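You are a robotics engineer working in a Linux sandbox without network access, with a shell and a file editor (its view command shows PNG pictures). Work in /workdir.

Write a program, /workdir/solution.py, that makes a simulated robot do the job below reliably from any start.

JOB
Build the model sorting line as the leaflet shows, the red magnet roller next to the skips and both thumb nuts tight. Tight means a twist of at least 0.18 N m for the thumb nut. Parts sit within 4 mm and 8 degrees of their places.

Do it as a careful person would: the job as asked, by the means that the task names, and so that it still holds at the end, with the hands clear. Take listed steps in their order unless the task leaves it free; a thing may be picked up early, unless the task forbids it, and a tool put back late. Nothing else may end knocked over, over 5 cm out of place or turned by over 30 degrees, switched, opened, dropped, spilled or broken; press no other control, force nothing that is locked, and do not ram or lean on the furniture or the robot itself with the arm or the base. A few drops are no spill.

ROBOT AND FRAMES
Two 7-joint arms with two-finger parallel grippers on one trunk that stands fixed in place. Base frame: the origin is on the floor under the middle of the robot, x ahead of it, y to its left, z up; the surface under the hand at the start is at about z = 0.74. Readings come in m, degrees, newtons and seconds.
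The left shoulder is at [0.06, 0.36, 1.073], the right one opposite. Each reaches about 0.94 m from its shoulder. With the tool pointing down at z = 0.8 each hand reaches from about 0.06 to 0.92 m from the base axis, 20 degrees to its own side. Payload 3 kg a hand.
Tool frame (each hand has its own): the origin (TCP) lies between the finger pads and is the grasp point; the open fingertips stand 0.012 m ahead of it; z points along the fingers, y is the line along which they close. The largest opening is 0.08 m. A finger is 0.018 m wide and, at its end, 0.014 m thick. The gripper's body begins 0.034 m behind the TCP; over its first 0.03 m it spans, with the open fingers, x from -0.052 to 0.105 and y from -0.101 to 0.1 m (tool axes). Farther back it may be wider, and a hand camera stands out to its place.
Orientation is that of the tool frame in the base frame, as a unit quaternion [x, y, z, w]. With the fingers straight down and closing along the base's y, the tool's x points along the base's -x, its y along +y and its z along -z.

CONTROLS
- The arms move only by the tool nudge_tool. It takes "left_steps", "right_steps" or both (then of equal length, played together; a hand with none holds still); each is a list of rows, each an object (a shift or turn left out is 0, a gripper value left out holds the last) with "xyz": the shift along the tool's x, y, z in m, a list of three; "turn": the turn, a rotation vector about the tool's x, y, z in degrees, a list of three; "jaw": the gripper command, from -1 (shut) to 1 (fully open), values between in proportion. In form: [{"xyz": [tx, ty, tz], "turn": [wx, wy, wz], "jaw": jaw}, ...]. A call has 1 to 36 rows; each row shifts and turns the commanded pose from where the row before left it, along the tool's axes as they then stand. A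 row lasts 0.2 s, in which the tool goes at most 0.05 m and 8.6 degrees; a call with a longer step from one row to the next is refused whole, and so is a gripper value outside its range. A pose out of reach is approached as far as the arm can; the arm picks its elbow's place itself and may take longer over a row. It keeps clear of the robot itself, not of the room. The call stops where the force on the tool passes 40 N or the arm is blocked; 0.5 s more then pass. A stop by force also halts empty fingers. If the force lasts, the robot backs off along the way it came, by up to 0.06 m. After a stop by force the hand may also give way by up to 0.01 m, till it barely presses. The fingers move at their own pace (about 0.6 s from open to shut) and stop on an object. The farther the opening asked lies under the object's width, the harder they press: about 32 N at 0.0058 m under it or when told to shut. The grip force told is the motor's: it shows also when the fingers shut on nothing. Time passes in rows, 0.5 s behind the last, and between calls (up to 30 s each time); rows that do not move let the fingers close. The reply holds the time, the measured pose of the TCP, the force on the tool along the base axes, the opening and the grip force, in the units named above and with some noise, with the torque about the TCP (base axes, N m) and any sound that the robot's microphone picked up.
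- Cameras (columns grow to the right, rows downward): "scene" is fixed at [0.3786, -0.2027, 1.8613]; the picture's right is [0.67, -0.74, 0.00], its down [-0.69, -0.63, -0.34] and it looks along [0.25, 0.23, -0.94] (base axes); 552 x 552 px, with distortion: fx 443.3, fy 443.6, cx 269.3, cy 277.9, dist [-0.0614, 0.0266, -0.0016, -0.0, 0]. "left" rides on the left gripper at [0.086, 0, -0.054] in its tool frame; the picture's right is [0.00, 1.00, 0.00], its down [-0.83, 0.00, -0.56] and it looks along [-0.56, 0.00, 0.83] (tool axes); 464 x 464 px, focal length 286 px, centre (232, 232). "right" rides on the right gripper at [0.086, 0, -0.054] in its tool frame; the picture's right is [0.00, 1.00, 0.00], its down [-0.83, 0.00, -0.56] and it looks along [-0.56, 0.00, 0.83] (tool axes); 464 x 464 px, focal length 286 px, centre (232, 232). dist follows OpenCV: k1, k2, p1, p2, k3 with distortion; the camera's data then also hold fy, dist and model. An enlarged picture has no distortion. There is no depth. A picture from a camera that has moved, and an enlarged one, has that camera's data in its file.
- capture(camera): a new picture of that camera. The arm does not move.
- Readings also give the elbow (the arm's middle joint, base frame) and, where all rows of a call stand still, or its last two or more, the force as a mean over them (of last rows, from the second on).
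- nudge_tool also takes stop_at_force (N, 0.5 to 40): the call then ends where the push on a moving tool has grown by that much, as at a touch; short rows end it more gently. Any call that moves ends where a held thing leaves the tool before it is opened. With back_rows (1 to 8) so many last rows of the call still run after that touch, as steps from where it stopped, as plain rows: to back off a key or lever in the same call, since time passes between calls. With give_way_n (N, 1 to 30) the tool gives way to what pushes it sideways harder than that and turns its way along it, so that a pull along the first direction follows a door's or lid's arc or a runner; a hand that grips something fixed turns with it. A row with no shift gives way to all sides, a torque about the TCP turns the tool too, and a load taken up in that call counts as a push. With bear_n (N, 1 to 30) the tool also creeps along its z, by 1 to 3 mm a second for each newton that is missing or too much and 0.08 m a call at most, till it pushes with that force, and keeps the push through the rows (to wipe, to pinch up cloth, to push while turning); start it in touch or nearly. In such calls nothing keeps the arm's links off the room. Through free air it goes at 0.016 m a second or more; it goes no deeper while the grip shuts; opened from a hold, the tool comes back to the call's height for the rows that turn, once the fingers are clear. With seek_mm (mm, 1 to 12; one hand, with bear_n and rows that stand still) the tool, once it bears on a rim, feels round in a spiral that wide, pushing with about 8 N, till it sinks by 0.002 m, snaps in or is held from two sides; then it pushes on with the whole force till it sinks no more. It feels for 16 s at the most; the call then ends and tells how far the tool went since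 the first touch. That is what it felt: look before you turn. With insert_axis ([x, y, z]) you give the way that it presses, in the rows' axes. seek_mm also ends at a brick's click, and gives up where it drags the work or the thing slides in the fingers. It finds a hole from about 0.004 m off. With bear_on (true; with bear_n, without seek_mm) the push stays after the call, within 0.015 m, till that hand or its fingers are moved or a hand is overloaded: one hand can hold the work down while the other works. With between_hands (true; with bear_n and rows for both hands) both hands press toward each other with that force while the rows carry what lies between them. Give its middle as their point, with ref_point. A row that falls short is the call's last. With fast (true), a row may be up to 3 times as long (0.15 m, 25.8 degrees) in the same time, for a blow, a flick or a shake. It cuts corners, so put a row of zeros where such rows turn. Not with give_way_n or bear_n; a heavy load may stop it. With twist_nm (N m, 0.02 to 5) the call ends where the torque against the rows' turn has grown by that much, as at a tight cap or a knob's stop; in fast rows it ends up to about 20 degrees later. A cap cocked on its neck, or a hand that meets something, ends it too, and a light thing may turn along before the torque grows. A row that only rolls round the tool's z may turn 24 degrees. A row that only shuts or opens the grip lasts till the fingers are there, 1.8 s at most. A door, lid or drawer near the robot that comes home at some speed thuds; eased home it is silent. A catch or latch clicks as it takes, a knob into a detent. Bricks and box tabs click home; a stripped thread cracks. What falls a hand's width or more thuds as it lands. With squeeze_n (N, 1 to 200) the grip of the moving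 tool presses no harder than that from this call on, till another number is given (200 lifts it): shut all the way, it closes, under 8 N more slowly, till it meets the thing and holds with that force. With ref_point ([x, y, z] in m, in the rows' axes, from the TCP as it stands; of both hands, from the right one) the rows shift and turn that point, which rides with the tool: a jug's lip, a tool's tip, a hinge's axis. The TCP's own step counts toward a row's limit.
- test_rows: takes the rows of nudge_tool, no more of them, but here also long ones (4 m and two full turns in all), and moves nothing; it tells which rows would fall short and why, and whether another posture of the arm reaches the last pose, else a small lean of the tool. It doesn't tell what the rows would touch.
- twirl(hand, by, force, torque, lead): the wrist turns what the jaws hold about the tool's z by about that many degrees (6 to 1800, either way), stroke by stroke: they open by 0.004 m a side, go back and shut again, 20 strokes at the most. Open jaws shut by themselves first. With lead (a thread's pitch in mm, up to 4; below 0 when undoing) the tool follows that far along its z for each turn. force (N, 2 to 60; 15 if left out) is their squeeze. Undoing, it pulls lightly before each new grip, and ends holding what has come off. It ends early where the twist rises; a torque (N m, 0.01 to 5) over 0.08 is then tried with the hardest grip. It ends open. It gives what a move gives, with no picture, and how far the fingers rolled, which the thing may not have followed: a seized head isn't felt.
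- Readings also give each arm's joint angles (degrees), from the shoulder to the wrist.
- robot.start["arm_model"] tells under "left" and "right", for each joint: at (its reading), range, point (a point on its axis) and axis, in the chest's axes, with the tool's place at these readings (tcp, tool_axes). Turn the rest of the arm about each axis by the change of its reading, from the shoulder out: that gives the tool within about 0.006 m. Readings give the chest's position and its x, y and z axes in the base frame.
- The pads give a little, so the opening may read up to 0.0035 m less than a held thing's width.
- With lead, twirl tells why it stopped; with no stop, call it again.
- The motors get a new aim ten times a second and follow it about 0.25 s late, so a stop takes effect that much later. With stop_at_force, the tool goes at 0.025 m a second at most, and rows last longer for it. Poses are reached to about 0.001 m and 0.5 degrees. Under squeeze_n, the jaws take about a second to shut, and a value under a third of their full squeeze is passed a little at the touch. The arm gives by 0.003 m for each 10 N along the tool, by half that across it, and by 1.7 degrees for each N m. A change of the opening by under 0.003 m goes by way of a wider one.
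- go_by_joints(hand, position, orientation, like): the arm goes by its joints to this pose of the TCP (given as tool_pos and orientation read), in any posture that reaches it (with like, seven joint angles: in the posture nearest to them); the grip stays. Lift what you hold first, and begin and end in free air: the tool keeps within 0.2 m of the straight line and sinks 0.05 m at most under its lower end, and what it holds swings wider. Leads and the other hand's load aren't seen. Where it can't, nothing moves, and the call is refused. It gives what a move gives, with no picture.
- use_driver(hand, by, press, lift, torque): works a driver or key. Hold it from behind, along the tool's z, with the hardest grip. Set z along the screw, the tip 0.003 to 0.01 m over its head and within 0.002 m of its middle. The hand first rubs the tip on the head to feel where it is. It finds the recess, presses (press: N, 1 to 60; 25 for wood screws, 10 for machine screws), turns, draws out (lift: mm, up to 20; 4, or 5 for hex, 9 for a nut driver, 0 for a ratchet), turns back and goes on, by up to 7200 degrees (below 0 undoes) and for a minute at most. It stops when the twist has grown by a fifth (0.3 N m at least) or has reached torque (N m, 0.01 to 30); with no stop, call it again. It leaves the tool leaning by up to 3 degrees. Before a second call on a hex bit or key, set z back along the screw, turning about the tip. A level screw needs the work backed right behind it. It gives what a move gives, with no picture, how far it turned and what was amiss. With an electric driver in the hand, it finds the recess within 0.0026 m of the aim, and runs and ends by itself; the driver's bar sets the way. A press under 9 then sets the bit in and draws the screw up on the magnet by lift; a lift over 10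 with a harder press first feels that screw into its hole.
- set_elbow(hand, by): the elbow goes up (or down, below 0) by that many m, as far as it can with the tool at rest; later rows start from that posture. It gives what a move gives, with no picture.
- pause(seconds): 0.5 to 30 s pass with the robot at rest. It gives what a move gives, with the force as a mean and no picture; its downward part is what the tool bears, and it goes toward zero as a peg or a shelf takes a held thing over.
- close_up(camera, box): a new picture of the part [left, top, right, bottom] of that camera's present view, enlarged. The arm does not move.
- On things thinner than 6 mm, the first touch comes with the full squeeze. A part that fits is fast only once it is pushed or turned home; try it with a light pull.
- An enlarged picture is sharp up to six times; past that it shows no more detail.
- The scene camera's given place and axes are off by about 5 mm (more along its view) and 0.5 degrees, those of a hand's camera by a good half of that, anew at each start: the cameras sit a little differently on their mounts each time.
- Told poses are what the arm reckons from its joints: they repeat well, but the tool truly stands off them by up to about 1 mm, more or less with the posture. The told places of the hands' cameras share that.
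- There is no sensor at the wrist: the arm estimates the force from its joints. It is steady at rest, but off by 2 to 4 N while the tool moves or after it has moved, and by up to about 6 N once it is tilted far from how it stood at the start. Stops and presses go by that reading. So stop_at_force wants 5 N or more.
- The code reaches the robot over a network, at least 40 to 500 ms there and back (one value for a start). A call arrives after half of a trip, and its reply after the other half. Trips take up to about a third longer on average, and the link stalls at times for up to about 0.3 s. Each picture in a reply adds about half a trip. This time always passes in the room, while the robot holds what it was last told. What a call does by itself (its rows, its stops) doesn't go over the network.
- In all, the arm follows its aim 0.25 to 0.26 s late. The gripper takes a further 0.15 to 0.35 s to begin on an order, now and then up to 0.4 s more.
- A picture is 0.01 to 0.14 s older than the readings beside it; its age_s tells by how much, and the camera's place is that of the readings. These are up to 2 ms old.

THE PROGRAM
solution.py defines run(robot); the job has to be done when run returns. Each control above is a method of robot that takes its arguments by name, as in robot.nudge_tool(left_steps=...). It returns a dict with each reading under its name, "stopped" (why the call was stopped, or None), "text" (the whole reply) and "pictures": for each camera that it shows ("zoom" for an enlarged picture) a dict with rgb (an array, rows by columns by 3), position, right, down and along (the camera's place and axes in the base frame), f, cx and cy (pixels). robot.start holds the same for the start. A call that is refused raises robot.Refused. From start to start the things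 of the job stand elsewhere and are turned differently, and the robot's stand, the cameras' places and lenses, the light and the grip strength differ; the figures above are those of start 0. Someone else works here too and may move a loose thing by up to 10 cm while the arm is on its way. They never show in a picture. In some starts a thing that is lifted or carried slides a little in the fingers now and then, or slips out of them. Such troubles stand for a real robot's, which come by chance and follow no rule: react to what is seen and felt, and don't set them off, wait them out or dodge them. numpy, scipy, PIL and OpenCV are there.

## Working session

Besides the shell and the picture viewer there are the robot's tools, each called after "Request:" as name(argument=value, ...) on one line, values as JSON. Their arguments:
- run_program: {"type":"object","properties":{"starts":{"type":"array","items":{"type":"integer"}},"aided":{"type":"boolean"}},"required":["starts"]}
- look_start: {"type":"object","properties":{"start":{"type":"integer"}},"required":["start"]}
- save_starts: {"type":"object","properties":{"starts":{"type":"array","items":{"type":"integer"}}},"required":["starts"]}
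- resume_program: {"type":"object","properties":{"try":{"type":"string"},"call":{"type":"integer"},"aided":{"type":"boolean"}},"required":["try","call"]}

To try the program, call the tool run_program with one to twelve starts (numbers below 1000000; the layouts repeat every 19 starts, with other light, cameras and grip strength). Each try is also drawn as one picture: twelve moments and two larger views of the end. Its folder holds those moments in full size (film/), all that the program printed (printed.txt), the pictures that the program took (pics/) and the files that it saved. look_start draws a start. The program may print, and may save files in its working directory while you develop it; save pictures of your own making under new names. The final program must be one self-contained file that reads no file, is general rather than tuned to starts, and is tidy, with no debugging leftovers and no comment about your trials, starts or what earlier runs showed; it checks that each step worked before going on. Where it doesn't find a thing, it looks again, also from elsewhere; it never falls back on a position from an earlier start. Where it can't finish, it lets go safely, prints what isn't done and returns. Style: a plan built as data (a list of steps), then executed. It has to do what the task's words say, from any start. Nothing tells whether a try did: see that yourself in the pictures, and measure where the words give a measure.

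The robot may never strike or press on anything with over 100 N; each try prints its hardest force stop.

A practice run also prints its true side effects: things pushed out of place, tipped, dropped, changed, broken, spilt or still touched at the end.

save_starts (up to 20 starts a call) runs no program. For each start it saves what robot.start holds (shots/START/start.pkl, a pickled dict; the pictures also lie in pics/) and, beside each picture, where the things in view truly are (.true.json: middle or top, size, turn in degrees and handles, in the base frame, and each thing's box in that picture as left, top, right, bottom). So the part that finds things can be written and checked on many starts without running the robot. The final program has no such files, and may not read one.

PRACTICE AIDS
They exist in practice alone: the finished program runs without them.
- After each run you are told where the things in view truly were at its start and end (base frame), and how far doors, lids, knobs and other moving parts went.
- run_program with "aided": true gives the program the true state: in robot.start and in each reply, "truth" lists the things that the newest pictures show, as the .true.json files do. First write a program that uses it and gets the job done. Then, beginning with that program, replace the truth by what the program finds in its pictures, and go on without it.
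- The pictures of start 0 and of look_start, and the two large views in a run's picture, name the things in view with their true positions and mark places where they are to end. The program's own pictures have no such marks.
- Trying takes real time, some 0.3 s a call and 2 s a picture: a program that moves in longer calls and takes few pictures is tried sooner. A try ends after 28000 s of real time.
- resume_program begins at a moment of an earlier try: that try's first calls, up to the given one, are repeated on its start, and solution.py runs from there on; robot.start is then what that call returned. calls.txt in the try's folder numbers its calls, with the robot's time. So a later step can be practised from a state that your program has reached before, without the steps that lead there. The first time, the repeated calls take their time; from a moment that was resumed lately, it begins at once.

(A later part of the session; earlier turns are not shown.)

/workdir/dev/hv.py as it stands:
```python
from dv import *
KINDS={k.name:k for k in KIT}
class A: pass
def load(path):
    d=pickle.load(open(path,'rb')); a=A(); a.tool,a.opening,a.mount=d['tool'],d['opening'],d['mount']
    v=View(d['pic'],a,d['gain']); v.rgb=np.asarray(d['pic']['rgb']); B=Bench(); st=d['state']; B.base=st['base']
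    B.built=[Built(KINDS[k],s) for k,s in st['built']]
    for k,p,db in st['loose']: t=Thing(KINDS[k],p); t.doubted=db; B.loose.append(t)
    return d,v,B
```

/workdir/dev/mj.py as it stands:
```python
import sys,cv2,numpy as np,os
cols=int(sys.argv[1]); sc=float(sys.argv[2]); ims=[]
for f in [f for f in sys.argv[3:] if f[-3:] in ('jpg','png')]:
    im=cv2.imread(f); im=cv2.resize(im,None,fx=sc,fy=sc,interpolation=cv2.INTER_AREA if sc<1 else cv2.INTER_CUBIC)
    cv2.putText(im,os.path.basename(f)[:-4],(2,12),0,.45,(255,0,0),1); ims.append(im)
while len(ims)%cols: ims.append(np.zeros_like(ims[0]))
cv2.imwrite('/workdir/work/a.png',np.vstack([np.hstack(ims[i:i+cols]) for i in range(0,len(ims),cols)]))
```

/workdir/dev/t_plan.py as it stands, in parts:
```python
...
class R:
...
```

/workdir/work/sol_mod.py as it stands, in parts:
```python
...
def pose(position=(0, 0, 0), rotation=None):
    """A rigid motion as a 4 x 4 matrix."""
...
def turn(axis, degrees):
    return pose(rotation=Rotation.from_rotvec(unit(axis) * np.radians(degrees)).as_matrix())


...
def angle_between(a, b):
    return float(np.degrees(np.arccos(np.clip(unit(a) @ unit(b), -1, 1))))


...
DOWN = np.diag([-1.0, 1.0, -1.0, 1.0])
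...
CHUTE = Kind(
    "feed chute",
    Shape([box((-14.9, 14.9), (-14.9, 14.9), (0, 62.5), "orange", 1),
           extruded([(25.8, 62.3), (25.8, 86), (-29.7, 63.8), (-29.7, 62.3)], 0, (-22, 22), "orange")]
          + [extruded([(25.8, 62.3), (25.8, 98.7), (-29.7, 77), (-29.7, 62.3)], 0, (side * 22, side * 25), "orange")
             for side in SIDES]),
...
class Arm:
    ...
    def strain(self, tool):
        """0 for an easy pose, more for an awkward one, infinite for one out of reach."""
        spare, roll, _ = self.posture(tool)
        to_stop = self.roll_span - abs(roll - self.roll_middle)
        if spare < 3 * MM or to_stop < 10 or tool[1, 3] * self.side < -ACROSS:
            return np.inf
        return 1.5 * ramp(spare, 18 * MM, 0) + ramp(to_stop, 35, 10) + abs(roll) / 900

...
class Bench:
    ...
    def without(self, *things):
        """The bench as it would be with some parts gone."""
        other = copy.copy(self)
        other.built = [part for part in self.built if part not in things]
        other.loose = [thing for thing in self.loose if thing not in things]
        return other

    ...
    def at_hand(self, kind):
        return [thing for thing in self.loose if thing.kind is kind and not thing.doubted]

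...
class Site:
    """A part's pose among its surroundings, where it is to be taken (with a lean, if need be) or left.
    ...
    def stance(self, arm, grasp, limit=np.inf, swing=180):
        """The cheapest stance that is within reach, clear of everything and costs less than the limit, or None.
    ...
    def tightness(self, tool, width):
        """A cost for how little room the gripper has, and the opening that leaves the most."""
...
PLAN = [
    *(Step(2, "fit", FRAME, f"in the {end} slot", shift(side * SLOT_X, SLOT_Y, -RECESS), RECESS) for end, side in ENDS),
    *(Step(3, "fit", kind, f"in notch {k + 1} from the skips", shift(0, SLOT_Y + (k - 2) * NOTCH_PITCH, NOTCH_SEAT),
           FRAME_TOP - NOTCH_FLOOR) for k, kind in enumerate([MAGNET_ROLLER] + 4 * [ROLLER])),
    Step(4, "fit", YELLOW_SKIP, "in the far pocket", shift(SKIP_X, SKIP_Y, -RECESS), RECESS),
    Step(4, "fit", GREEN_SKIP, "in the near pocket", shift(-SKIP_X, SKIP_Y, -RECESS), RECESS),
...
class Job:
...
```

Request:
resume_program(try="runs/023_start59", call=296)

```text
start 59: the program ran to its end; ended at 460 s after 6 calls; force stops 0; side effects: none; picture: runs/024_start59/film.png
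truly, at the start (base frame, m): side frame middle [0.772, 0.275, 0.779], turned -90.0 degrees; pillar middle [0.815, -0.31, 0.79], turned -90.0 degrees; green skip middle [0.73, -0.235, 0.768], turned -90.0 degrees; side frame middle [0.828, 0.275, 0.779], turned -90.0 degrees; pillar middle [0.815, -0.37, 0.79], turned -90.0 degrees; yellow skip middle [0.708, -0.31, 0.768], turned -61.0 degrees; roller middle [0.675, 0.354, 0.762], turned -90.0 degrees; roller middle [0.675, 0.274, 0.762], turned -90.0 degrees; roller middle [0.675, 0.234, 0.762], turned -90.0 degrees; roller middle [0.675, 0.194, 0.762], turned -90.0 degrees; magnet roller middle [0.675, 0.314, 0.762], turned -90.0 degrees; feed chute middle [0.905, -0.326, 0.79], turned -85.0 degrees; camera bridge middle [0.601, -0.386, 0.764], turned -95.0 degrees; thumb nut middle [0.561, -0.214, 0.756], turned -144.0 degrees; thumb nut middle [0.613, -0.333, 0.756], turned 58.0 degrees; sorting line base middle [0.65, -0.017, 0.809], turned -90.0 degrees
truly, at the end (base frame, m): side frame middle [0.616, -0.012, 0.782], turned -90.0 degrees; pillar middle [0.5, -0.138, 0.782], turned -89.0 degrees; green skip middle [0.618, -0.143, 0.774], turned -90.0 degrees; side frame middle [0.684, -0.012, 0.782], turned -90.0 degrees; pillar middle [0.5, 0.105, 0.782], turned -83.0 degrees; yellow skip middle [0.683, -0.144, 0.774], turned 90.0 degrees; roller middle [0.651, -0.048, 0.802], turned -90.0 degrees; roller middle [0.65, 0.06, 0.802], turned -90.0 degrees; roller middle [0.65, 0.024, 0.802], turned -90.0 degrees; roller middle [0.65, -0.012, 0.802], turned -90.0 degrees; magnet roller middle [0.65, -0.084, 0.802], turned -90.0 degrees; feed chute middle [0.923, -0.307, 0.79], turned -116.0 degrees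; camera bridge middle [0.601, -0.387, 0.764], turned -95.0 degrees; thumb nut middle [0.561, -0.214, 0.756], turned -144.0 degrees; sorting line leaflet middle [0.975, -0.01, 0.873], turned -90.0 degrees; red napkin middle [0.684, -0.55, 0.752], its own corners [[0.715, -0.577, 0.741], [0.671, -0.624, 0.761], [0.632, -0.586, 0.752], [0.759, -0.47, 0.741]], 33% lying open
['stopped', 'text', 'time_s', 'left_tool_pos', 'left_orientation', 'left_wrist_force', 'left_torque', 'left_opening', 'left_grip_force', 'left_joint angles', 'left_elbow', 'right_tool_pos', 'right_orientation', 'right_wrist_force', 'right_torque', 'right_opening', 'right_grip_force', 'right_joint angles', 'right_elbow', "right joints allow a turn about the tool's z of", 'chest position', 'chest axes', 'pictures', 'arm_model']
```

```bash
cd /workdir && cat runs/024_start59/log.txt; python3 dev/mj.py 2 1.3 runs/024_start59/closed.png runs/024_start59/lifted.png
```

```text
[0] open 0.076 [ 0.89 -0.3   0.81]
[1] closed 0.0 26.4 [ 1.1  0.6 -0.1]
[3] lifted 0.0 25.9 [-0.1 -1.3  1.1]
[6] END todo 17 sim 460.4 cpu 2 real 584
```

View /workdir/work/a.png

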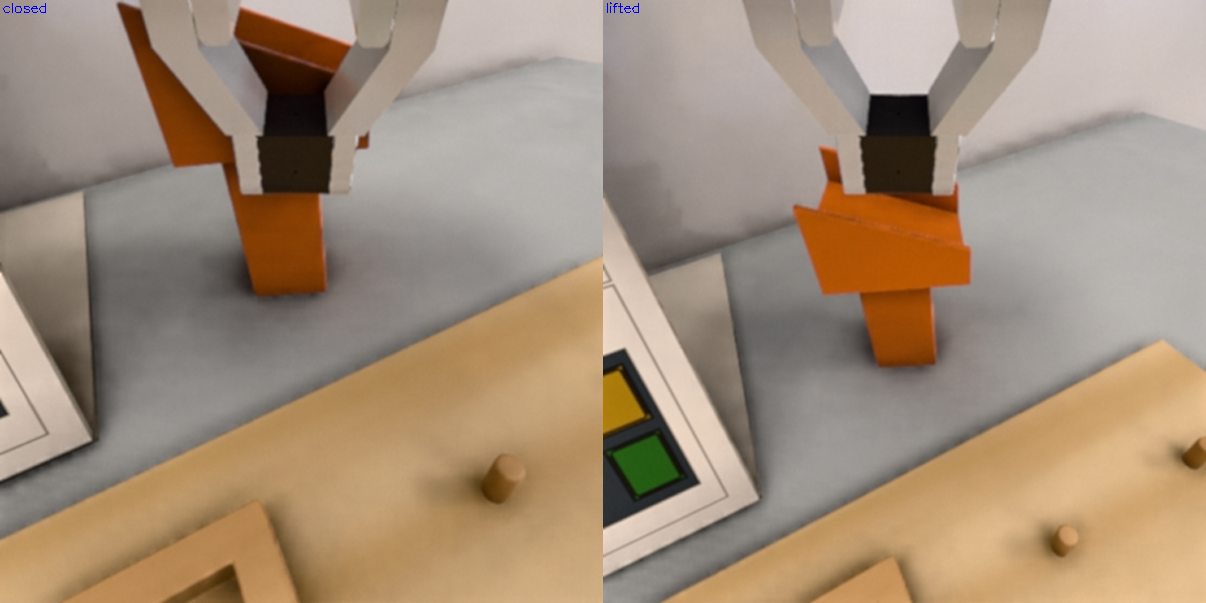

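```bash
cd /workdir && grep -n "SETBACK\|TAKE" runs/023_start67/log.txt | cut -c1-200 | tail -22; tail -30 runs/023_start67/log.txt | cut -c1-200 | head -12; echo; grep -n "SETBACK" runs/023_start54/log.txt | cut -c1-200; grep -n "reply" runs/023_start54/log.txt | cut -c1-330 | head -20
```

```text
6:[43] TAKE left side frame [177.88 291.98  14.79] grasp [ 0. 18. 48.] x [ 0. -1.  0.] z [ 0.  0. -1.] cost 0.5 cpu 19 real 131 sim 61.0
15:[61] TAKE left side frame [121.99 292.    15.11] grasp [ 0. 18. 48.] x [ 0. -1.  0.] z [ 0.  0. -1.] cost 0.3 cpu 22 real 198 sim 96.9
24:[78] TAKE left red magnet roller [ 24.64 330.66  -4.16] grasp [0.  0.  3.5] x [-1.  0.  0.] z [ 0.  0. -1.] cost 0.8 cpu 25 real 259 sim 126.4
33:[100] TAKE left black roller [ 24.78 370.94  -2.27] grasp [0.  0.  3.5] x [-1.  0.  0.] z [ 0.  0. -1.] cost 1.2 cpu 33 real 336 sim 161.6
42:[122] TAKE left black roller [ 24.56 210.33  -2.59] grasp [6.  0.  3.5] x [1. 0. 0.] z [ 0.  0. -1.] cost 1.9 cpu 40 real 406 sim 196.0
51:[144] TAKE left black roller [ 24.94 250.85  -1.84] grasp [6.  0.  3.5] x [1. 0. 0.] z [ 0.  0. -1.] cost 1.9 cpu 45 real 478 sim 230.4
60:[166] TAKE left black roller [ 25.15 290.88  -2.1 ] grasp [0.  0.  3.5] x [-1.  0.  0.] z [ 0.  0. -1.] cost 1.2 cpu 49 real 546 sim 262.8
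69:[188] TAKE right yellow skip [  65.77 -283.46    4.23] grasp [ 0.   20.65 37.  ] x [1. 0. 0.] z [ 0.  0. -1.] cost 0.4 cpu 52 real 605 sim 293.7
78:[211] TAKE right green skip [ 141.52 -114.64    5.25] grasp [ 0.   20.65 37.  ] x [1. 0. 0.] z [ 0.  0. -1.] cost 0.4 cpu 55 real 657 sim 328.9
88:[236] SETBACK no feed chute can be taken
90:[239] SETBACK no feed chute can be taken
92:[242] SETBACK no feed chute can be taken
94:[245] SETBACK no feed chute can be taken
96:[248] SETBACK no feed chute can be taken
98:[251] SETBACK no feed chute can be taken
100:[254] SETBACK no feed chute can be taken
102:[257] SETBACK no feed chute can be taken
104:[260] SETBACK no feed chute can be taken
106:[263] SETBACK no feed chute can be taken
[211] TAKE right green skip [ 141.52 -114.64    5.25] grasp [ 0.   20.65 37.  ] x [1. 0. 0.] z [ 0.  0. -1.] cost 0.4 cpu 55 real 657 sim 328.9
[214] examine green skip off [ 1.35  1.37 -3.05] 1.4 support 0.69
[217]   glide off [-0.45  0.29  0.42] [-0.07 -0.34  0.05] dF [ 2.4 -0.9  0.7] 
[221] held green skip change(tool) [ 1.04 -0.22  2.49 -0.32  1.81  0.24] support 0.78 opening 0.0024
[224] held green skip change(tool) [ 0.3  -0.03 -0.3   0.59  0.01  0.14] support 0.95 opening 0.0024
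[225] base [ 0.19 -0.54  0.7   0.06 -0.04 -0.04] support 0.89
[227]   move 1 calls off [-0.16  0.54 -0.28] [ 0.14 -0.08 -0.01]
[228]   glide off [0.   0.19 1.42] [ 0.14 -0.2  -0.01] dF [-0.6 -2.3  2.1] 
[233] sight green skip off [ 2.48  1.14 -1.87] 1.6 support 0.82
[236] examine feed chute off [-1.4  -0.05 -1.44] 0.9 support 0.91
[236] SETBACK no feed chute can be taken
[239] examine feed chute off [ 0.2  -0.01 -1.05] 0.1 support 0.93

150:[379]   reply twirl {'hand': 'right', 'by': 1800, 'lead': 1.0, 'torque': 0.3} | None | stops so far: 1, the hardest at 40 N fingers rolled: 950.0 strokes: 6
151:[380]   reply twirl {'hand': 'right', 'by': 1763.516153303785, 'lead': 1.0, 'torque': 0.3} | None | stops so far: 1, the hardest at 40 N fingers rolled: 900.0 strokes: 6
152:[381]   reply twirl {'hand': 'right', 'by': 863.5161533037849, 'lead': 1.0, 'torque': 0.3} | the twist at the wrist rose to the torque asked for | stops so far: 1, the hardest at 40 N fingers rolled: 315.0 strokes: 4 stopped: the twist at the wrist rose to the torque asked for
157:[399]   reply twirl {'hand': 'right', 'by': 1800, 'lead': 1.0, 'torque': 0.3} | None | stops so far: 1, the hardest at 40 N fingers rolled: 960.0 strokes: 6
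158:[400]   reply twirl {'hand': 'right', 'by': 1800, 'lead': 1.0, 'torque': 0.3} | None | stops so far: 1, the hardest at 40 N fingers rolled: 900.0 strokes: 6
159:[401]   reply twirl {'hand': 'right', 'by': 909.5337561866636, 'lead': 1.0, 'torque': 0.3} | the twist at the wrist rose to the torque asked for | stops so far: 1, the hardest at 40 N fingers rolled: 267.0 strokes: 4 stopped: the twist at the wrist rose to the torque asked for
```

```bash
cd /workdir && for s in 50 55 58 59 68; do echo == $s; grep -n -B3 "slipped" runs/023_start$s/log.txt | cut -c1-260; done
```

```text
== 50
99-[262]   glide off [ 0.03 -0.33  0.42] [-0.04 -0.11  0.06] dF [0.3 0.  0.7] 
100-[266] held pillar change(tool) [-0.67 -0.14  2.86  0.11  0.28 -0.19] support 0.99 opening 0.0189
101-[267]   reply nudge_tool {} | stopped in row 17 (right hand): the held thing left the tool; the commanded pose is now the measured one | right joints allow a turn about the tool's z of: [120.0, -230.0] heard: thud stopped in row 17 (right hand): the held t
102:[267] SETBACK the pillar slipped out of the fingers
--
129-[323] examine camera bridge off [ 0.1   0.03 -1.8 ] 0.2 support 0.96
130-[326]   glide off [-0.35 -0.1  -0.24] [-0.37  0.12 -0.33] dF [-0.5  1.4  0.9] 
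131-[329] held camera bridge change(tool) [ 0.4  -0.02 -0.68 -0.33 -8.43 -0.13] support 0.85 opening 0.0334
132:[330] SETBACK the camera bridge slipped out of the fingers
--
154-[375] TAKE right thumb nut [ -69.23 -212.19   -6.7 ] grasp [ 0.   0.  16.5] x [-0.97 -0.26  0.  ] z [ 0.  0. -1.] cost 0.1 cpu 74 real 1077 sim 583.2
155-[378] examine thumb nut off [-0.01  0.18 -1.26] 0.2 support 0.93
156-[381]   glide off [-0.27 -0.07 -0.29] [-0.23  0.17 -0.01] dF [-0.5  1.7  1.2] 
157:[383] SETBACK the thumb nut slipped out of the fingers
== 55
19-[66] examine side frame off [ -0.18 -35.94  -0.38] 0.6 support 0.97
20-[68] examine side frame off [0.04 0.01 0.4 ] 0.4 support 0.99
21-[71]   glide off [-0.92  0.41 -0.43] [-0.13 -0.01  0.09] dF [-1.2 -1.  -0.2] 
22:[73] SETBACK the side frame slipped out of the fingers
== 58
6-[42] examine side frame off [0.05 1.   1.43] 0.9 support 0.99
7-[45]   glide off [ 0.57 -0.27  0.13] [-0.15 -0.08  0.32] dF [1.3 0.  0.4] 
8-[48] held side frame change(tool) [-0.44  0.1   0.61  0.15 -0.3   0.03] support 0.98 opening 0.0076
9:[49] SETBACK the side frame slipped out of the fingers
== 59
77-[205] TAKE right green skip [  81.25 -216.53    5.25] grasp [25.6  0.  37. ] x [0. 1. 0.] z [ 0.  0. -1.] cost 0.5 cpu 53 real 634 sim 309.2
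78-[208] examine green skip off [-0.66 -0.54 -1.61] 1.4 support 0.79
79-[211]   glide off [ 0.03 -0.26  0.53] [-0.02 -0.35 -0.21] dF [-0.2 -0.5  0.4] 
80:[213] SETBACK the green skip slipped out of the fingers
== 68
69-[191] TAKE right yellow skip [  66.08 -301.77    4.81] grasp [25.6  0.  37. ] x [0. 1. 0.] z [ 0.  0. -1.] cost 1.2 cpu 54 real 621 sim 302.3
70-[195] examine yellow skip off [ 1.22 -1.78 -1.81] 0.7 support 0.92
71-[198]   glide off [ 0.13 -0.32  0.64] [ 0.08  0.11 -0.08] dF [ 1.4  3.4 -0.8] 
72:[200] SETBACK the yellow skip slipped out of the fingers
--
122-[307] TAKE right pillar [ 162.08 -291.5    29.11] grasp [ 0.  0. 81.] x [0. 1. 0.] z [ 0.  0. -1.] cost 0.7 cpu 75 real 957 sim 491.4
123-[310] examine pillar off [ 0.28 -1.68  0.05] 0.2 support 0.93
124-[313]   glide off [-0.12  0.34  0.18] [0.31 0.04 0.07] dF [ 0.8 -1.   1.6] 
125:[315] SETBACK the pillar slipped out of the fingers
```

```bash
cd /workdir/dev && export OMP_NUM_THREADS=1 OPENBLAS_NUM_THREADS=1 && cat > t_x.py <<'E'
from hv import *
from t_plan import R
import glob
f=sorted(glob.glob('/workdir/runs/023_start67/dbg/*_examine.pkl'))[-1]; print(f)
d,v,B=load(f); job=Job(R(10)); job.bench=B
for t in B.loose: print(t.kind.name,t.middle,t.place[2,:3])
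th=B.at_hand(CHUTE)[0]; print(th.place)
src=Site(B,CHUTE,th.place,th); goal=Site(B.without(th),CHUTE,B.base@PLAN[9].seat)
for g in CHUTE.grasps:
    for a in job.arms:
        s=src.stance(a,g); l=goal.stance(a,g)
        tool=th.place@g.tool
        if angle_between(tool[:3,2],-Z)<62: print(a.name,g.tool[:3,3]*1e3,g.tool[:3,0],g.tool[:3,2],'tilt',round(angle_between(tool[:3,2],-Z)),'strain',a.strain(tool),src.tightness(tool,g.width),s and round(s.cost,1),l and round(l.cost,1))
E
python3 t_x.py; cp $(ls /workdir/runs/023_start67/dbg/*_examine.jpg | tail -1) /tmp/e.jpg; python3 mj.py 2 1 /tmp/e.jpg $(ls /workdir/runs/023_start67/dbg/*_scan.jpg | tail -1)
```

```text
/workdir/runs/023_start67/dbg/084_263_examine.pkl
pillar [ 0.765 -0.321  0.791] [-0.003 -0.001  1.   ]
pillar [ 0.765 -0.261  0.791] [-0.001 -0.003  1.   ]
camera bridge [ 0.533 -0.325  0.763] [ 0.003 -0.005  1.   ]
thumb nut [ 0.6   -0.256  0.756] [ 0.007 -0.003  1.   ]
thumb nut [ 0.646 -0.2    0.756] [0.007 0.002 1.   ]
feed chute [ 0.454 -0.234  0.765] [-0.001  0.972  0.235]
[[-0.031  0.235 -0.972  0.502]
 [-1.    -0.008  0.03  -0.236]
 [-0.001  0.972  0.235  0.755]
 [ 0.     0.     0.     1.   ]]
right [ 0.     4.925 77.728] [ 0.     0.682 -0.731] [ 0.    -0.731 -0.682] tilt 29 strain 0.15689499007572258 (inf, None) None None
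left [ 0.     4.925 77.728] [ 0.     0.682 -0.731] [ 0.    -0.731 -0.682] tilt 29 strain inf (inf, None) None None
right [ 0.     4.463 78.152] [ 0.     0.788 -0.616] [ 0.    -0.616 -0.788] tilt 38 strain 0.1401425850388945 (inf, None) None None
left [ 0.     4.463 78.152] [ 0.     0.788 -0.616] [ 0.    -0.616 -0.788] tilt 38 strain inf (inf, None) None None
right [ 0.     3.69  78.625] [ 0.     0.906 -0.423] [ 0.    -0.423 -0.906] tilt 51 strain 0.09740262489589072 (np.float64(0.8592413408883038), 0.07) 2.2 None
left [ 0.     3.69  78.625] [ 0.     0.906 -0.423] [ 0.    -0.423 -0.906] tilt 51 strain inf (np.float64(0.8592413408883038), 0.07) None 1.6
right [-0.     3.69  78.625] [ 0.    -0.906  0.423] [ 0.    -0.423 -0.906] tilt 51 strain 0.4361028788520426 (inf, None) None None
left [-0.     3.69  78.625] [ 0.    -0.906  0.423] [ 0.    -0.423 -0.906] tilt 51 strain inf (inf, None) None 2.2
right [-0.     4.463 78.152] [ 0.    -0.788  0.616] [ 0.    -0.616 -0.788] tilt 38 strain 0.059857414961105505 (inf, None) None None
left [-0.     4.463 78.152] [ 0.    -0.788  0.616] [ 0.    -0.616 -0.788] tilt 38 strain inf (inf, None) None None
right [-0.     4.925 77.728] [ 0.    -0.682  0.731] [ 0.    -0.731 -0.682] tilt 29 strain 0.04310500992427743 (inf, None) None None
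left [-0.     4.925 77.728] [ 0.    -0.682  0.731] [ 0.    -0.731 -0.682] tilt 29 strain inf (inf, None) None None
right [ 0.    14.925 80.728] [ 0.     0.682 -0.731] [ 0.    -0.731 -0.682] tilt 29 strain 0.15772008557999337 (np.float64(0.0), 0.07) 1.0 None
left [ 0.    14.925 80.728] [ 0.     0.682 -0.731] [ 0.    -0.731 -0.682] tilt 29 strain inf (np.float64(0.0), 0.07) None 1.3
right [ 0.    14.463 81.152] [ 0.     0.788 -0.616] [ 0.    -0.616 -0.788] tilt 38 strain 0.14192281247746938 (np.float64(0.14716208276200746), 0.07) 1.3 None
left [ 0.    14.463 81.152] [ 0.     0.788 -0.616] [ 0.    -0.616 -0.788] tilt 38 strain inf (np.float64(0.14716208276200746), 0.07) None 1.1
right [ 0.    13.69  81.625] [ 0.     0.906 -0.423] [ 0.    -0.423 -0.906] tilt 51 strain 0.10100137571811779 (np.float64(0.11679832959474004), 0.07) 1.5 None
left [ 0.    13.69  81.625] [ 0.     0.906 -0.423] [ 0.    -0.423 -0.906] tilt 51 strain inf (np.float64(0.11679832959474004), 0.07) None 0.7
right [-0.    13.69  81.625] [ 0.    -0.906  0.423] [ 0.    -0.423 -0.906] tilt 51 strain 0.3029490984296417 (inf, None) None None
left [-0.    13.69  81.625] [ 0.    -0.906  0.423] [ 0.    -0.423 -0.906] tilt 51 strain inf (inf, None) None 1.3
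right [-0.    14.463 81.152] [ 0.    -0.788  0.616] [ 0.    -0.616 -0.788] tilt 38 strain 0.05807718752253063 (np.float64(0.14716208276200746), 0.07) 1.1 None
left [-0.    14.463 81.152] [ 0.    -0.788  0.616] [ 0.    -0.616 -0.788] tilt 38 strain inf (np.float64(0.14716208276200746), 0.07) None 1.3
right [-0.    14.925 80.728] [ 0.    -0.682  0.731] [ 0.    -0.731 -0.682] tilt 29 strain 0.04227991442000662 (np.float64(0.0), 0.07) 0.7 None
left [-0.    14.925 80.728] [ 0.    -0.682  0.731] [ 0.    -0.731 -0.682] tilt 29 strain inf (np.float64(0.0), 0.07) None 1.3
```

View /workdir/work/a.png

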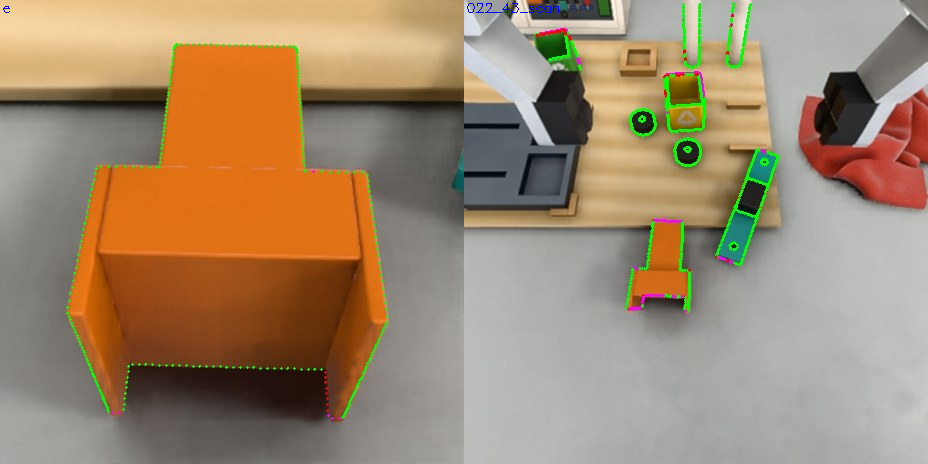

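```bash
cd /workdir && python3 - <<'E'
import json,glob,numpy as np
kit=('side frame','roller','magnet roller','yellow skip','green skip','feed chute','pillar','camera bridge','thumb nut')
for n in range(19):
    d=json.load(open(glob.glob(f'shots/{n}/pics/*scene.true.json')[0]))
    th=d if isinstance(d,list) else d.get('things',d)
    b=[t for t in th if 'base' in t['name']][0]; c=np.array(b.get('middle',b.get('top')))
    out=[]
    for t in th:
        if t['name'] in kit or 'base' in t['name'] or 'leaflet' in t['name']: continue
        p=np.array(t.get('middle',t.get('top')))
        out.append(f"{t['name']} {np.round((p-c)[:2]*1e3).astype(int)} z{p[2]:.2f} {np.round(np.array(t.get('size',[0]))*1e3).astype(int)}")
    print(n,c[:2],'; '.join(out))
E
```

```text
Traceback (most recent call last):
  File "<stdin>", line 12, in <module>
IndexError: too many indices for array: array is 0-dimensional, but 1 were indexed
```

View /workdir/work/scenes0.png

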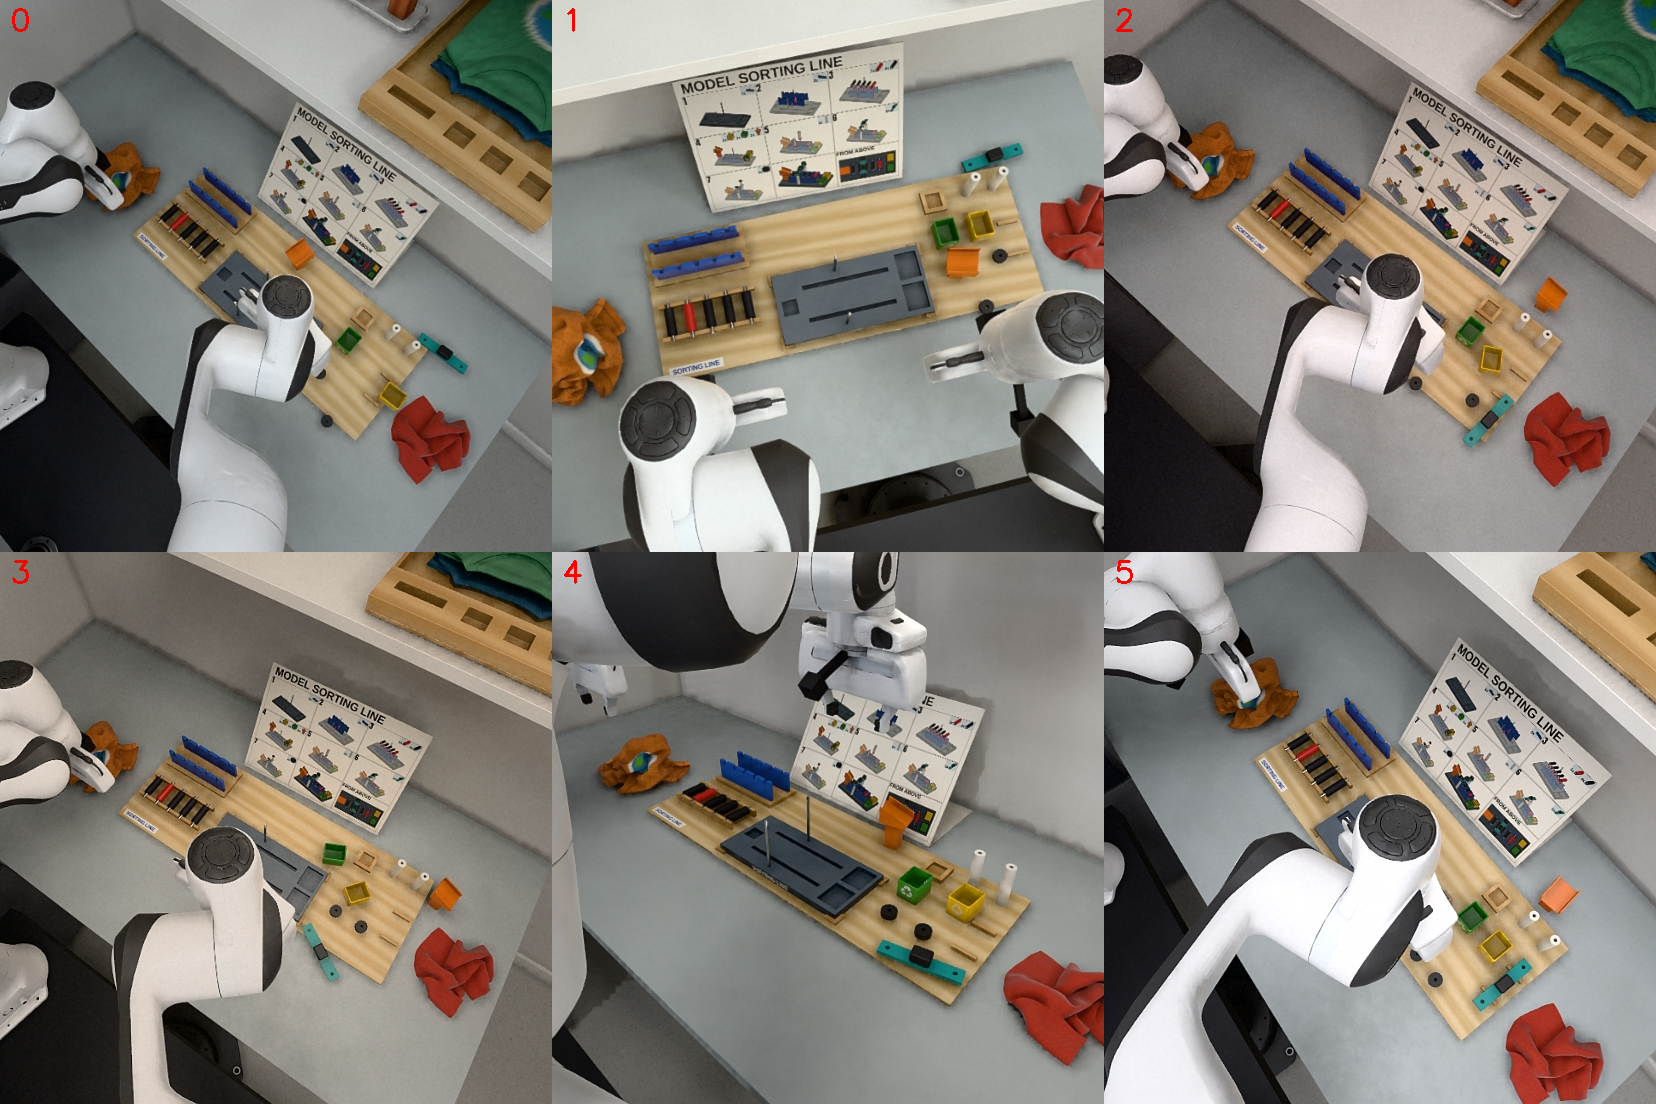

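```bash
cd /workdir/dev && export OMP_NUM_THREADS=1 OPENBLAS_NUM_THREADS=1 && grep -n "bridge" /workdir/runs/023_start68/log.txt | cut -c1-220 | head -12; cat > t_x.py <<'E'
from hv import *
from t_plan import R
import glob
f=sorted(glob.glob('/workdir/runs/023_start68/dbg/*_examine.pkl'))[-1]; print(f)
d,v,B=load(f); job=Job(R(11)); job.bench=B
for t in B.loose: print(t.kind.name,t.middle,t.place[2,:3],t.place[:3,0])
a=job.arms[0]; print(a.shoulder,a.stretch,a.tool_length,a.wrist_offset)
m=R(11).start['arm_model']['right']
for k in m: print(k,np.array(m[k]).round(3).tolist())
for tilt in (0,12,25,38,47,55,62,70):
  for yaw in (0,180):
    r=[x for x in np.arange(0.7,1.2,0.002) if a.strain(pose((x,-0.36,0.765))@turn(Y,-tilt)@turn(Z,yaw)@DOWN)<9]
    print(tilt,yaw,max(r,default=0)-0.06,end=' | ')
E
python3 t_x.py; cp $(ls /workdir/runs/023_start68/dbg/*_examine.jpg | tail -1) /tmp/e.jpg; python3 mj.py 2 1 /tmp/e.jpg $(ls /workdir/runs/023_start68/dbg/*_scan.jpg | tail -1)
```

```text
5:[41] scan right 1.1s 2 pics +camera bridge [ 211.3  -436.     -7.24] tilt 3
141:[344] TAKE right camera bridge [ 210.84 -436.4    -5.23] grasp [-1.69  0.   21.63] x [-0.91  0.   -0.42] z [ 0.42  0.   -0.91] cost 2.9 cpu 79 real 1059 sim 552.3
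142:[346] scan right 1.2s 1 pics ?camera bridge [ 210.84 -436.4    -5.23] tilt 3
143:[347] examine camera bridge off [0.53 1.33 0.08] 0.3 support 0.01
144:[347] SETBACK the camera bridge is not where it was
145:[350] scan right 1.0s 2 pics +camera bridge [ 256.92 -470.02   -6.31] tilt 1
146:[353] examine camera bridge off [-0.23 -0.43 -0.2 ] 0.3 support 1.0
147:[353] SETBACK no camera bridge can be taken
148:[356] examine camera bridge off [0.18 0.04 0.2 ] 0.0 support 1.0
149:[356] SETBACK no camera bridge can be taken
150:[359] examine camera bridge off [ 0.   -0.    0.01] 0.0 support 1.0
151:[359] SETBACK no camera bridge can be taken
/workdir/runs/023_start68/dbg/119_377_examine.pkl
thumb nut [ 0.629 -0.278  0.758] [-0.004  0.013  1.   ] [ 0.999 -0.038 -0.004]
thumb nut [ 0.599 -0.35   0.753] [0.572 0.092 0.815] [0.82  0.001 0.572]
camera bridge [ 0.96  -0.535  0.756] [0.005 0.007 1.   ] [-0.882  0.471  0.005]
[ 0.06  -0.36   1.073] 0.719364606474246 0.2071 0.08781759504791735
at [14.43, -1.17, 7.87, 120.9, 0.18, 60.31, 22.25]
range [[-164.0, 164.0], [-99.0, 99.0], [-164.0, 164.0], [6.0, 174.0], [-164.0, 164.0], [-33.0, 179.0], [-209.0, 119.0]]
point [[0.06, -0.36, 0.0], [0.06, -0.36, 0.0], [0.054, -0.362, 0.316], [0.13, -0.33, 0.318], [0.476, -0.188, 0.199], [0.476, -0.188, 0.199], [0.558, -0.155, 0.092]]
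axis [[0.0, 0.0, 1.0], [-0.249, 0.968, 0.0], [-0.02, -0.005, 1.0], [-0.38, 0.925, -0.003], [0.804, 0.328, -0.496], [-0.378, 0.926, -0.0], [-0.001, -0.0, -1.0]]Traceback (most recent call last):
  File "/workdir/dev/t_x.py", line 9, in <module>
    for k in m: print(k,np.array(m[k]).round(3).tolist())
                        ~~~~~~~~~~~~~~~~~~~~^^^
numpy._core._exceptions._UFuncOutputCastingError: Cannot cast ufunc 'multiply' output from dtype('float64') to dtype('bool') with casting rule 'same_kind'
```

View /workdir/work/a.png

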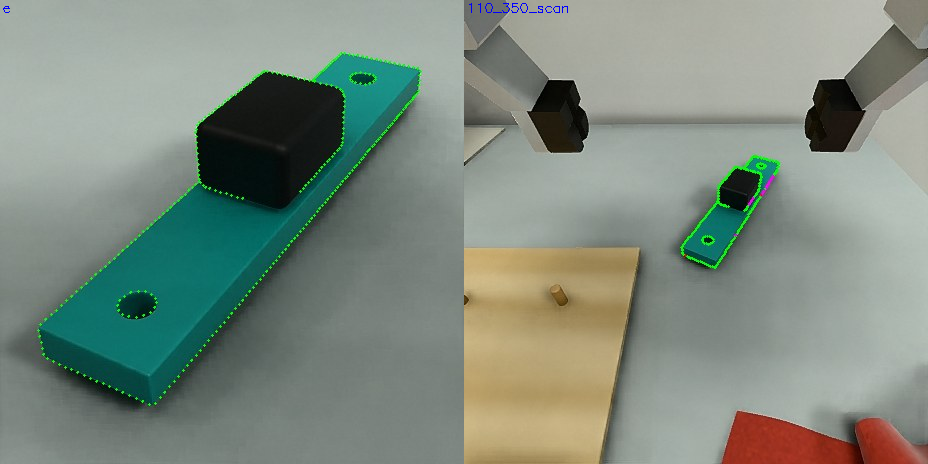

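```bash
cd /workdir && cp -r src work/src_023 && cd dev && export OMP_NUM_THREADS=1 OPENBLAS_NUM_THREADS=1 && sed -i '/^for k in m/d' t_x.py && python3 t_x.py | tail -1
```

```text
0 0 0.796 | 0 180 0.796 | 12 0 0.8340000000000001 | 12 180 0.8340000000000001 | 25 0 0.8640000000000001 | 25 180 0.8640000000000001 | 38 0 0.8840000000000001 | 38 180 0.8840000000000001 | 47 0 0.8880000000000001 | 47 180 0.8880000000000001 | 55 0 0.8860000000000001 | 55 180 0.8860000000000001 | 62 0 0.8780000000000001 | 62 180 0.8780000000000001 | 70 0 0.8640000000000001 | 70 180 0.8640000000000001 | 
```

```bash
cd /workdir && grep -n "glide\|press\|TAKE" runs/023_start54/log.txt | cut -c1-170 | sed -n 1,200p | awk '{print}' | grep -n "stopped\|press\|TAKE" | cut -c1-190; grep -n -i "stop" runs/023_start54/calls.txt | head
```

```text
1:5:[38] TAKE left side frame [178.35 292.97  15.08] grasp [ 0. 18. 48.] x [ 0. -1.  0.] z [ 0.  0. -1.] cost 0.5 cpu 16 real 109 sim 45.0
4:14:[56] TAKE left side frame [123.76 291.81  14.3 ] grasp [ 0. 18. 48.] x [ 0. -1.  0.] z [ 0.  0. -1.] cost 0.3 cpu 19 real 176 sim 87.7
6:21:[69]   glide off [-0.05  0.06  7.96] [-0.17  0.19  0.12] dF [-0.5  1.1 -0.8] stopped in row 6 
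7:22:[70]   press {} [ 0.4 -0.9 -6.1] [-3.8  1.7  8. ] 
8:24:[74] TAKE left red magnet roller [ 25.89 331.21  -4.13] grasp [0.  0.  3.5] x [-1.  0.  0.] z [ 0.  0. -1.] cost 0.8 cpu 21 real 243 sim 118.0
11:33:[96] TAKE left black roller [ 26.16 372.09  -3.53] grasp [0.  0.  3.5] x [-1.  0.  0.] z [ 0.  0. -1.] cost 1.2 cpu 25 real 306 sim 149.9
14:42:[118] TAKE left black roller [ 26.28 211.49  -3.53] grasp [6.  0.  3.5] x [1. 0. 0.] z [ 0.  0. -1.] cost 1.9 cpu 29 real 378 sim 183.6
17:51:[140] TAKE left black roller [ 26.29 252.31  -2.78] grasp [6.  0.  3.5] x [1. 0. 0.] z [ 0.  0. -1.] cost 1.9 cpu 34 real 448 sim 215.7
20:60:[162] TAKE left black roller [ 26.64 292.64  -2.39] grasp [0.  0.  3.5] x [-1.  0.  0.] z [ 0.  0. -1.] cost 1.2 cpu 39 real 516 sim 247.6
23:69:[184] TAKE right yellow skip [  76.59 -292.46    5.43] grasp [ 0.   20.65 37.  ] x [1. 0. 0.] z [ 0.  0. -1.] cost 0.4 cpu 42 real 573 sim 278.9
26:78:[207] TAKE right green skip [ 118.58 -119.31    5.59] grasp [ 0.   20.65 37.  ] x [-1.  0.  0.] z [ 0.  0. -1.] cost 0.8 cpu 45 real 635 sim 314.5
29:87:[229] TAKE right feed chute [ 229.1  -347.59   26.89] grasp [ 0.    0.31 78.63] x [ 0.   -0.91 -0.42] z [-0.    0.42 -0.91] cost 3.3 cpu 47 real 682 sim 344.5
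32:96:[252] TAKE right pillar [ 161.84 -291.56   27.81] grasp [ 0.  0. 81.] x [0. 1. 0.] z [ 0.  0. -1.] cost 1.1 cpu 52 real 749 sim 380.5
37:107:[276] TAKE right pillar [ 163.05 -351.5    28.71] grasp [ 0.  0. 81.] x [0. 1. 0.] z [ 0.  0. -1.] cost 0.2 cpu 54 real 810 sim 418.0
42:118:[300] TAKE right camera bridge [  66.72 -378.03    3.01] grasp [ 0.  0. 22.] x [-1.  0.  0.] z [ 0.  0. -1.] cost 0.2 cpu 56 real 875 sim 454.6
47:129:[322] TAKE left thumb nut [ -33.27 -211.28   -6.84] grasp [ 0.   0.  16.5] x [-0.97 -0.26  0.  ] z [ 0.  0. -1.] cost 0.2 cpu 59 real 947 sim 488.6
50:138:[345] TAKE right thumb nut [  16.54 -289.81   -6.67] grasp [ 0.   0.  16.5] x [-0.97 -0.26  0.  ] z [ 0.  0. -1.] cost 0.1 cpu 61 real 1002 sim 526.3
```

```bash
cd /workdir && sed -n 14,23p runs/023_start54/log.txt | cut -c1-200;  sed -n 86,150p runs/023_start54/log.txt | cut -c1-200; awk '{d=$2-p; p=$2; if (d>8) print $0, d}' runs/023_start54/calls.txt | head -30
```

```text
[56] TAKE left side frame [123.76 291.81  14.3 ] grasp [ 0. 18. 48.] x [ 0. -1.  0.] z [ 0.  0. -1.] cost 0.3 cpu 19 real 176 sim 87.7
[58] examine side frame off [-0.18  0.8   0.96] 1.0 support 0.98
[61]   glide off [-0.06 -0.02 -0.71] [-0.03 -0.09  0.05] dF [ 0.   0.8 -0.6] 
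[64] held side frame change(tool) [-0.19 -0.02 -0.32  0.07 -0.67 -0.11] support 0.98 opening 0.0076
[66] held side frame change(tool) [-0.    0.03 -0.11 -0.03  0.36 -0.09] support 0.97 opening 0.0076
[66] base [ 1.01  0.8   0.99  0.1  -0.23  0.3 ] support 0.84
[68]   move 1 calls off [ 0.24 -0.17  0.06] [-0.09  0.11  0.2 ]
[69]   glide off [-0.05  0.06  7.96] [-0.17  0.19  0.12] dF [-0.5  1.1 -0.8] stopped in row 6 
[70]   press {} [ 0.4 -0.9 -6.1] [-3.8  1.7  8. ] 
[74] sight side frame off [ 0.   -2.13 -1.06] 0.4 support 0.89
[229] sight green skip off [-0.25  0.09 -0.52] 1.2 support 0.98
[229] TAKE right feed chute [ 229.1  -347.59   26.89] grasp [ 0.    0.31 78.63] x [ 0.   -0.91 -0.42] z [-0.    0.42 -0.91] cost 3.3 cpu 47 real 682 sim 344.5
[232] examine feed chute off [ 2.15 -1.09 -2.34] 0.3 support 0.98
[236]   glide off [-0.89 -0.11 -0.24] [-0.4   0.13  0.  ] dF [ 0.2 -1.4 -0.8] 
[240] held feed chute change(tool) [-0.2  -0.13  2.1   0.36 -0.27  0.13] support 0.77 opening 0.0495
[243] held feed chute change(tool) [ 0.59  0.12 -0.94 -0.   -0.44 -0.11] support 0.83 opening 0.0495
[244] base [ 1.29 -1.58  0.18  0.    0.17  0.13] support 0.93
[246]   move 1 calls off [ 0.5  -0.66 -0.16] [ 0.38 -0.02 -0.22]
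[247]   glide off [0.66 0.62 1.74] [-0.13  0.14 -0.18] dF [0.7 0.7 4.4] 
[252] sight feed chute off [-0.14 -0.34 -0.64] 0.7 support 0.97
[252] TAKE right pillar [ 161.84 -291.56   27.81] grasp [ 0.  0. 81.] x [0. 1. 0.] z [ 0.  0. -1.] cost 1.1 cpu 52 real 749 sim 380.5
[255] examine pillar off [ 0.4  -0.93 -0.2 ] 0.0 support 1.0
[258]   glide off [-0.35  0.67  0.33] [-0.03 -0.02  0.17] dF [-1.1  0.6  0. ] 
[262] held pillar change(tool) [-0.28 -0.03  0.85 -0.31 -0.01  0.11] support 0.96 opening 0.0185
[265] held pillar change(tool) [-0.25 -0.01  0.1   0.07  0.15  0.01] support 0.99 opening 0.0185
[266] base [ 0.48 -1.19 -0.58  0.04  0.12  0.04] support 0.89
[268]   move 1 calls off [0.16 0.04 0.09] [ 0.28  0.14 -0.24]
[269]   glide off [ 0.11  0.12 -0.61] [0.28 0.14 0.38] dF [ 0.3 -0.5 -0.8] 
[270]   glide off [-0.1  -0.58 -0.41] [-0.14 -0.04 -0.09] dF [-0.3  0.  -0.1] 
[271]   glide off [ 0.43 -0.29  2.59] [-0.14 -0.04 -0.09] dF [-1.1 -0.9  5.8] 
[276] sight pillar off [ 0.28 -0.63  1.47] 0.2 support 0.82
[276] TAKE right pillar [ 163.05 -351.5    28.71] grasp [ 0.  0. 81.] x [0. 1. 0.] z [ 0.  0. -1.] cost 0.2 cpu 54 real 810 sim 418.0
[279] examine pillar off [ 0.21 -0.58 -0.  ] 0.1 support 1.0
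[282]   glide off [0.03 0.4  0.05] [-0.12  0.15  0.31] dF [-1.1 -0.9 -0.8] 
[286] held pillar change(tool) [-0.07 -0.11  0.58  0.35 -0.18 -0.05] support 0.98 opening 0.0182
[289] held pillar change(tool) [-0.46  0.11  0.25  0.05  0.29  0.07] support 0.97 opening 0.0182
[290] base [ 0.66 -1.59 -0.16 -0.1   0.12 -0.09] support 0.87
[292]   move 1 calls off [-0.04 -0.14  0.41] [-0.03  0.08 -0.01]
[293]   glide off [-0.04  0.06 -0.09] [-0.03  0.08 -0.01] dF [ 0.7 -0.9  0.2] 
[294]   glide off [-0.64  0.26  0.11] [-0.03  0.08 -0.01] dF [-0.8  1.2  0.2] 
[295]   glide off [0.16 0.76 1.71] [-0.03  0.08 -0.01] dF [ 0.3 -1.8  4.5] 
[300] sight pillar off [-0.26  0.69  1.04] 0.3 support 0.96
[300] TAKE right camera bridge [  66.72 -378.03    3.01] grasp [ 0.  0. 22.] x [-1.  0.  0.] z [ 0.  0. -1.] cost 0.2 cpu 56 real 875 sim 454.6
[303] examine camera bridge off [ 0.41  0.34 -0.94] 0.3 support 0.96
[306]   glide off [-0.28  0.05 -0.27] [ 0.08 -0.04 -0.01] dF [-2.1  1.2  0.3] 
[309] held camera bridge change(tool) [-1.32 -0.07 -0.41 -0.51  0.08 -0.02] support 0.86 opening 0.0234
[311] held camera bridge change(tool) [-0.04  0.03  0.06  0.14  0.03 -0.02] support 0.83 opening 0.0234
[312] base [ 1.04 -1.55 -0.07  0.    0.08 -0.07] support 0.94
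[314]   move 1 calls off [ 0.25 -0.59 -0.03] [0.13 0.15 0.12]
[315]   glide off [-0.35 -0.29 -0.13] [-0.09 -0.31 -0.22] dF [-2.1  0.7 -0.1] 
[316]   glide off [ 0.04 -0.34  1.47] [-0.09 -0.08 -0.45] dF [ 1.6 -0.4  3.8] 
[317]   glide off [0.19 0.66 0.97] [-0.21  0.03  0.13] dF [-1.4 -1.6  2.7] 
[322] sight camera bridge off [-0.63  0.72 -0.76] 0.1 support 0.95
[322] TAKE left thumb nut [ -33.27 -211.28   -6.84] grasp [ 0.   0.  16.5] x [-0.97 -0.26  0.  ] z [ 0.  0. -1.] cost 0.2 cpu 59 real 947 sim 488.6
[326] examine thumb nut off [ 1.12 -0.57 -0.42] 0.4 support 0.85
[329]   glide off [-0.73 -0.29 -0.12] [ 0.13  0.02 -0.28] dF [ 0.   1.4 -0.9] 
[333] held thumb nut change(tool) [-0.61 -0.07 -0.02 -0.16  0.26 -0.16] support 0.97 opening 0.029
[336] held thumb nut change(tool) [-0.01  0.02  0.02 -0.   -0.05  0.03] support 1.0 opening 0.029
[337] base [ 0.84 -0.99  0.22  0.09  0.11  0.21] support 0.84
[339]   move 1 calls off [ 0.14  0.02 -0.39] [ 0.15  0.17 -0.2 ]
[340]   glide off [0.3  0.11 1.51] [ 0.28 -0.13  0.26] dF [-1.9  1.5  2.7] 
[345] sight thumb nut off [0.07 0.39 0.3 ] 0.5 support 0.95
[345] TAKE right thumb nut [  16.54 -289.81   -6.67] grasp [ 0.   0.  16.5] x [-0.97 -0.26  0.  ] z [ 0.  0. -1.] cost 0.1 cpu 61 real 1002 sim 526.3
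[349] examine thumb nut off [ 0.52 -0.31 -0.93] 0.4 support 0.94
[353]   glide off [-0.24 -0.24 -0.69] [-0.09  0.04  0.13] dF [ 0.9 -0.3 -0.6] 
[357] held thumb nut change(tool) [-0.8  -0.07  0.   -0.07  0.29  0.23] support 1.0 opening 0.0281
[360] held thumb nut change(tool) [ 0.06 -0.   -0.05  0.02  0.13  0.11] support 0.93 opening 0.0281
[361] base [ 0.77 -1.38 -0.   -0.15  0.11 -0.01] support 0.85
[363]   move 1 calls off [-0.06 -0.17 -0.34] [-0.12  0.16  0.2 ]
[364]   glide off [-0.16  0.03  1.16] [ 0.07 -0.4   0.2 ] dF [0.  0.8 3.8] 
[369] sight thumb nut off [-0.42 -0.24  0.2 ] 0.3 support 0.98
[371] base [ 0.08 -1.37  0.08  0.08  0.12  0.09] support 0.86
[373] sight thumb nut off [0.23 0.49 6.04] 0.3 support 1.0
[376]   glide off [-0.03  0.5   0.22] [-0.28  0.05 -0.01] dF [ 0.  -1.3  0.9] 
[379]   reply twirl {'hand': 'right', 'by': 1800, 'lead': 1.0, 'torque': 0.3} | None | stops so far: 1, the hardest at 40 N fingers rolled: 950.0 strokes: 6
379 640.3 s twirl 64.9
380 705.7 s twirl 65.4
381 745.0 s twirl 39.3
399 830.3 s twirl 64.7
400 896.3 s twirl 66
401 935.1 s twirl 38.8
```

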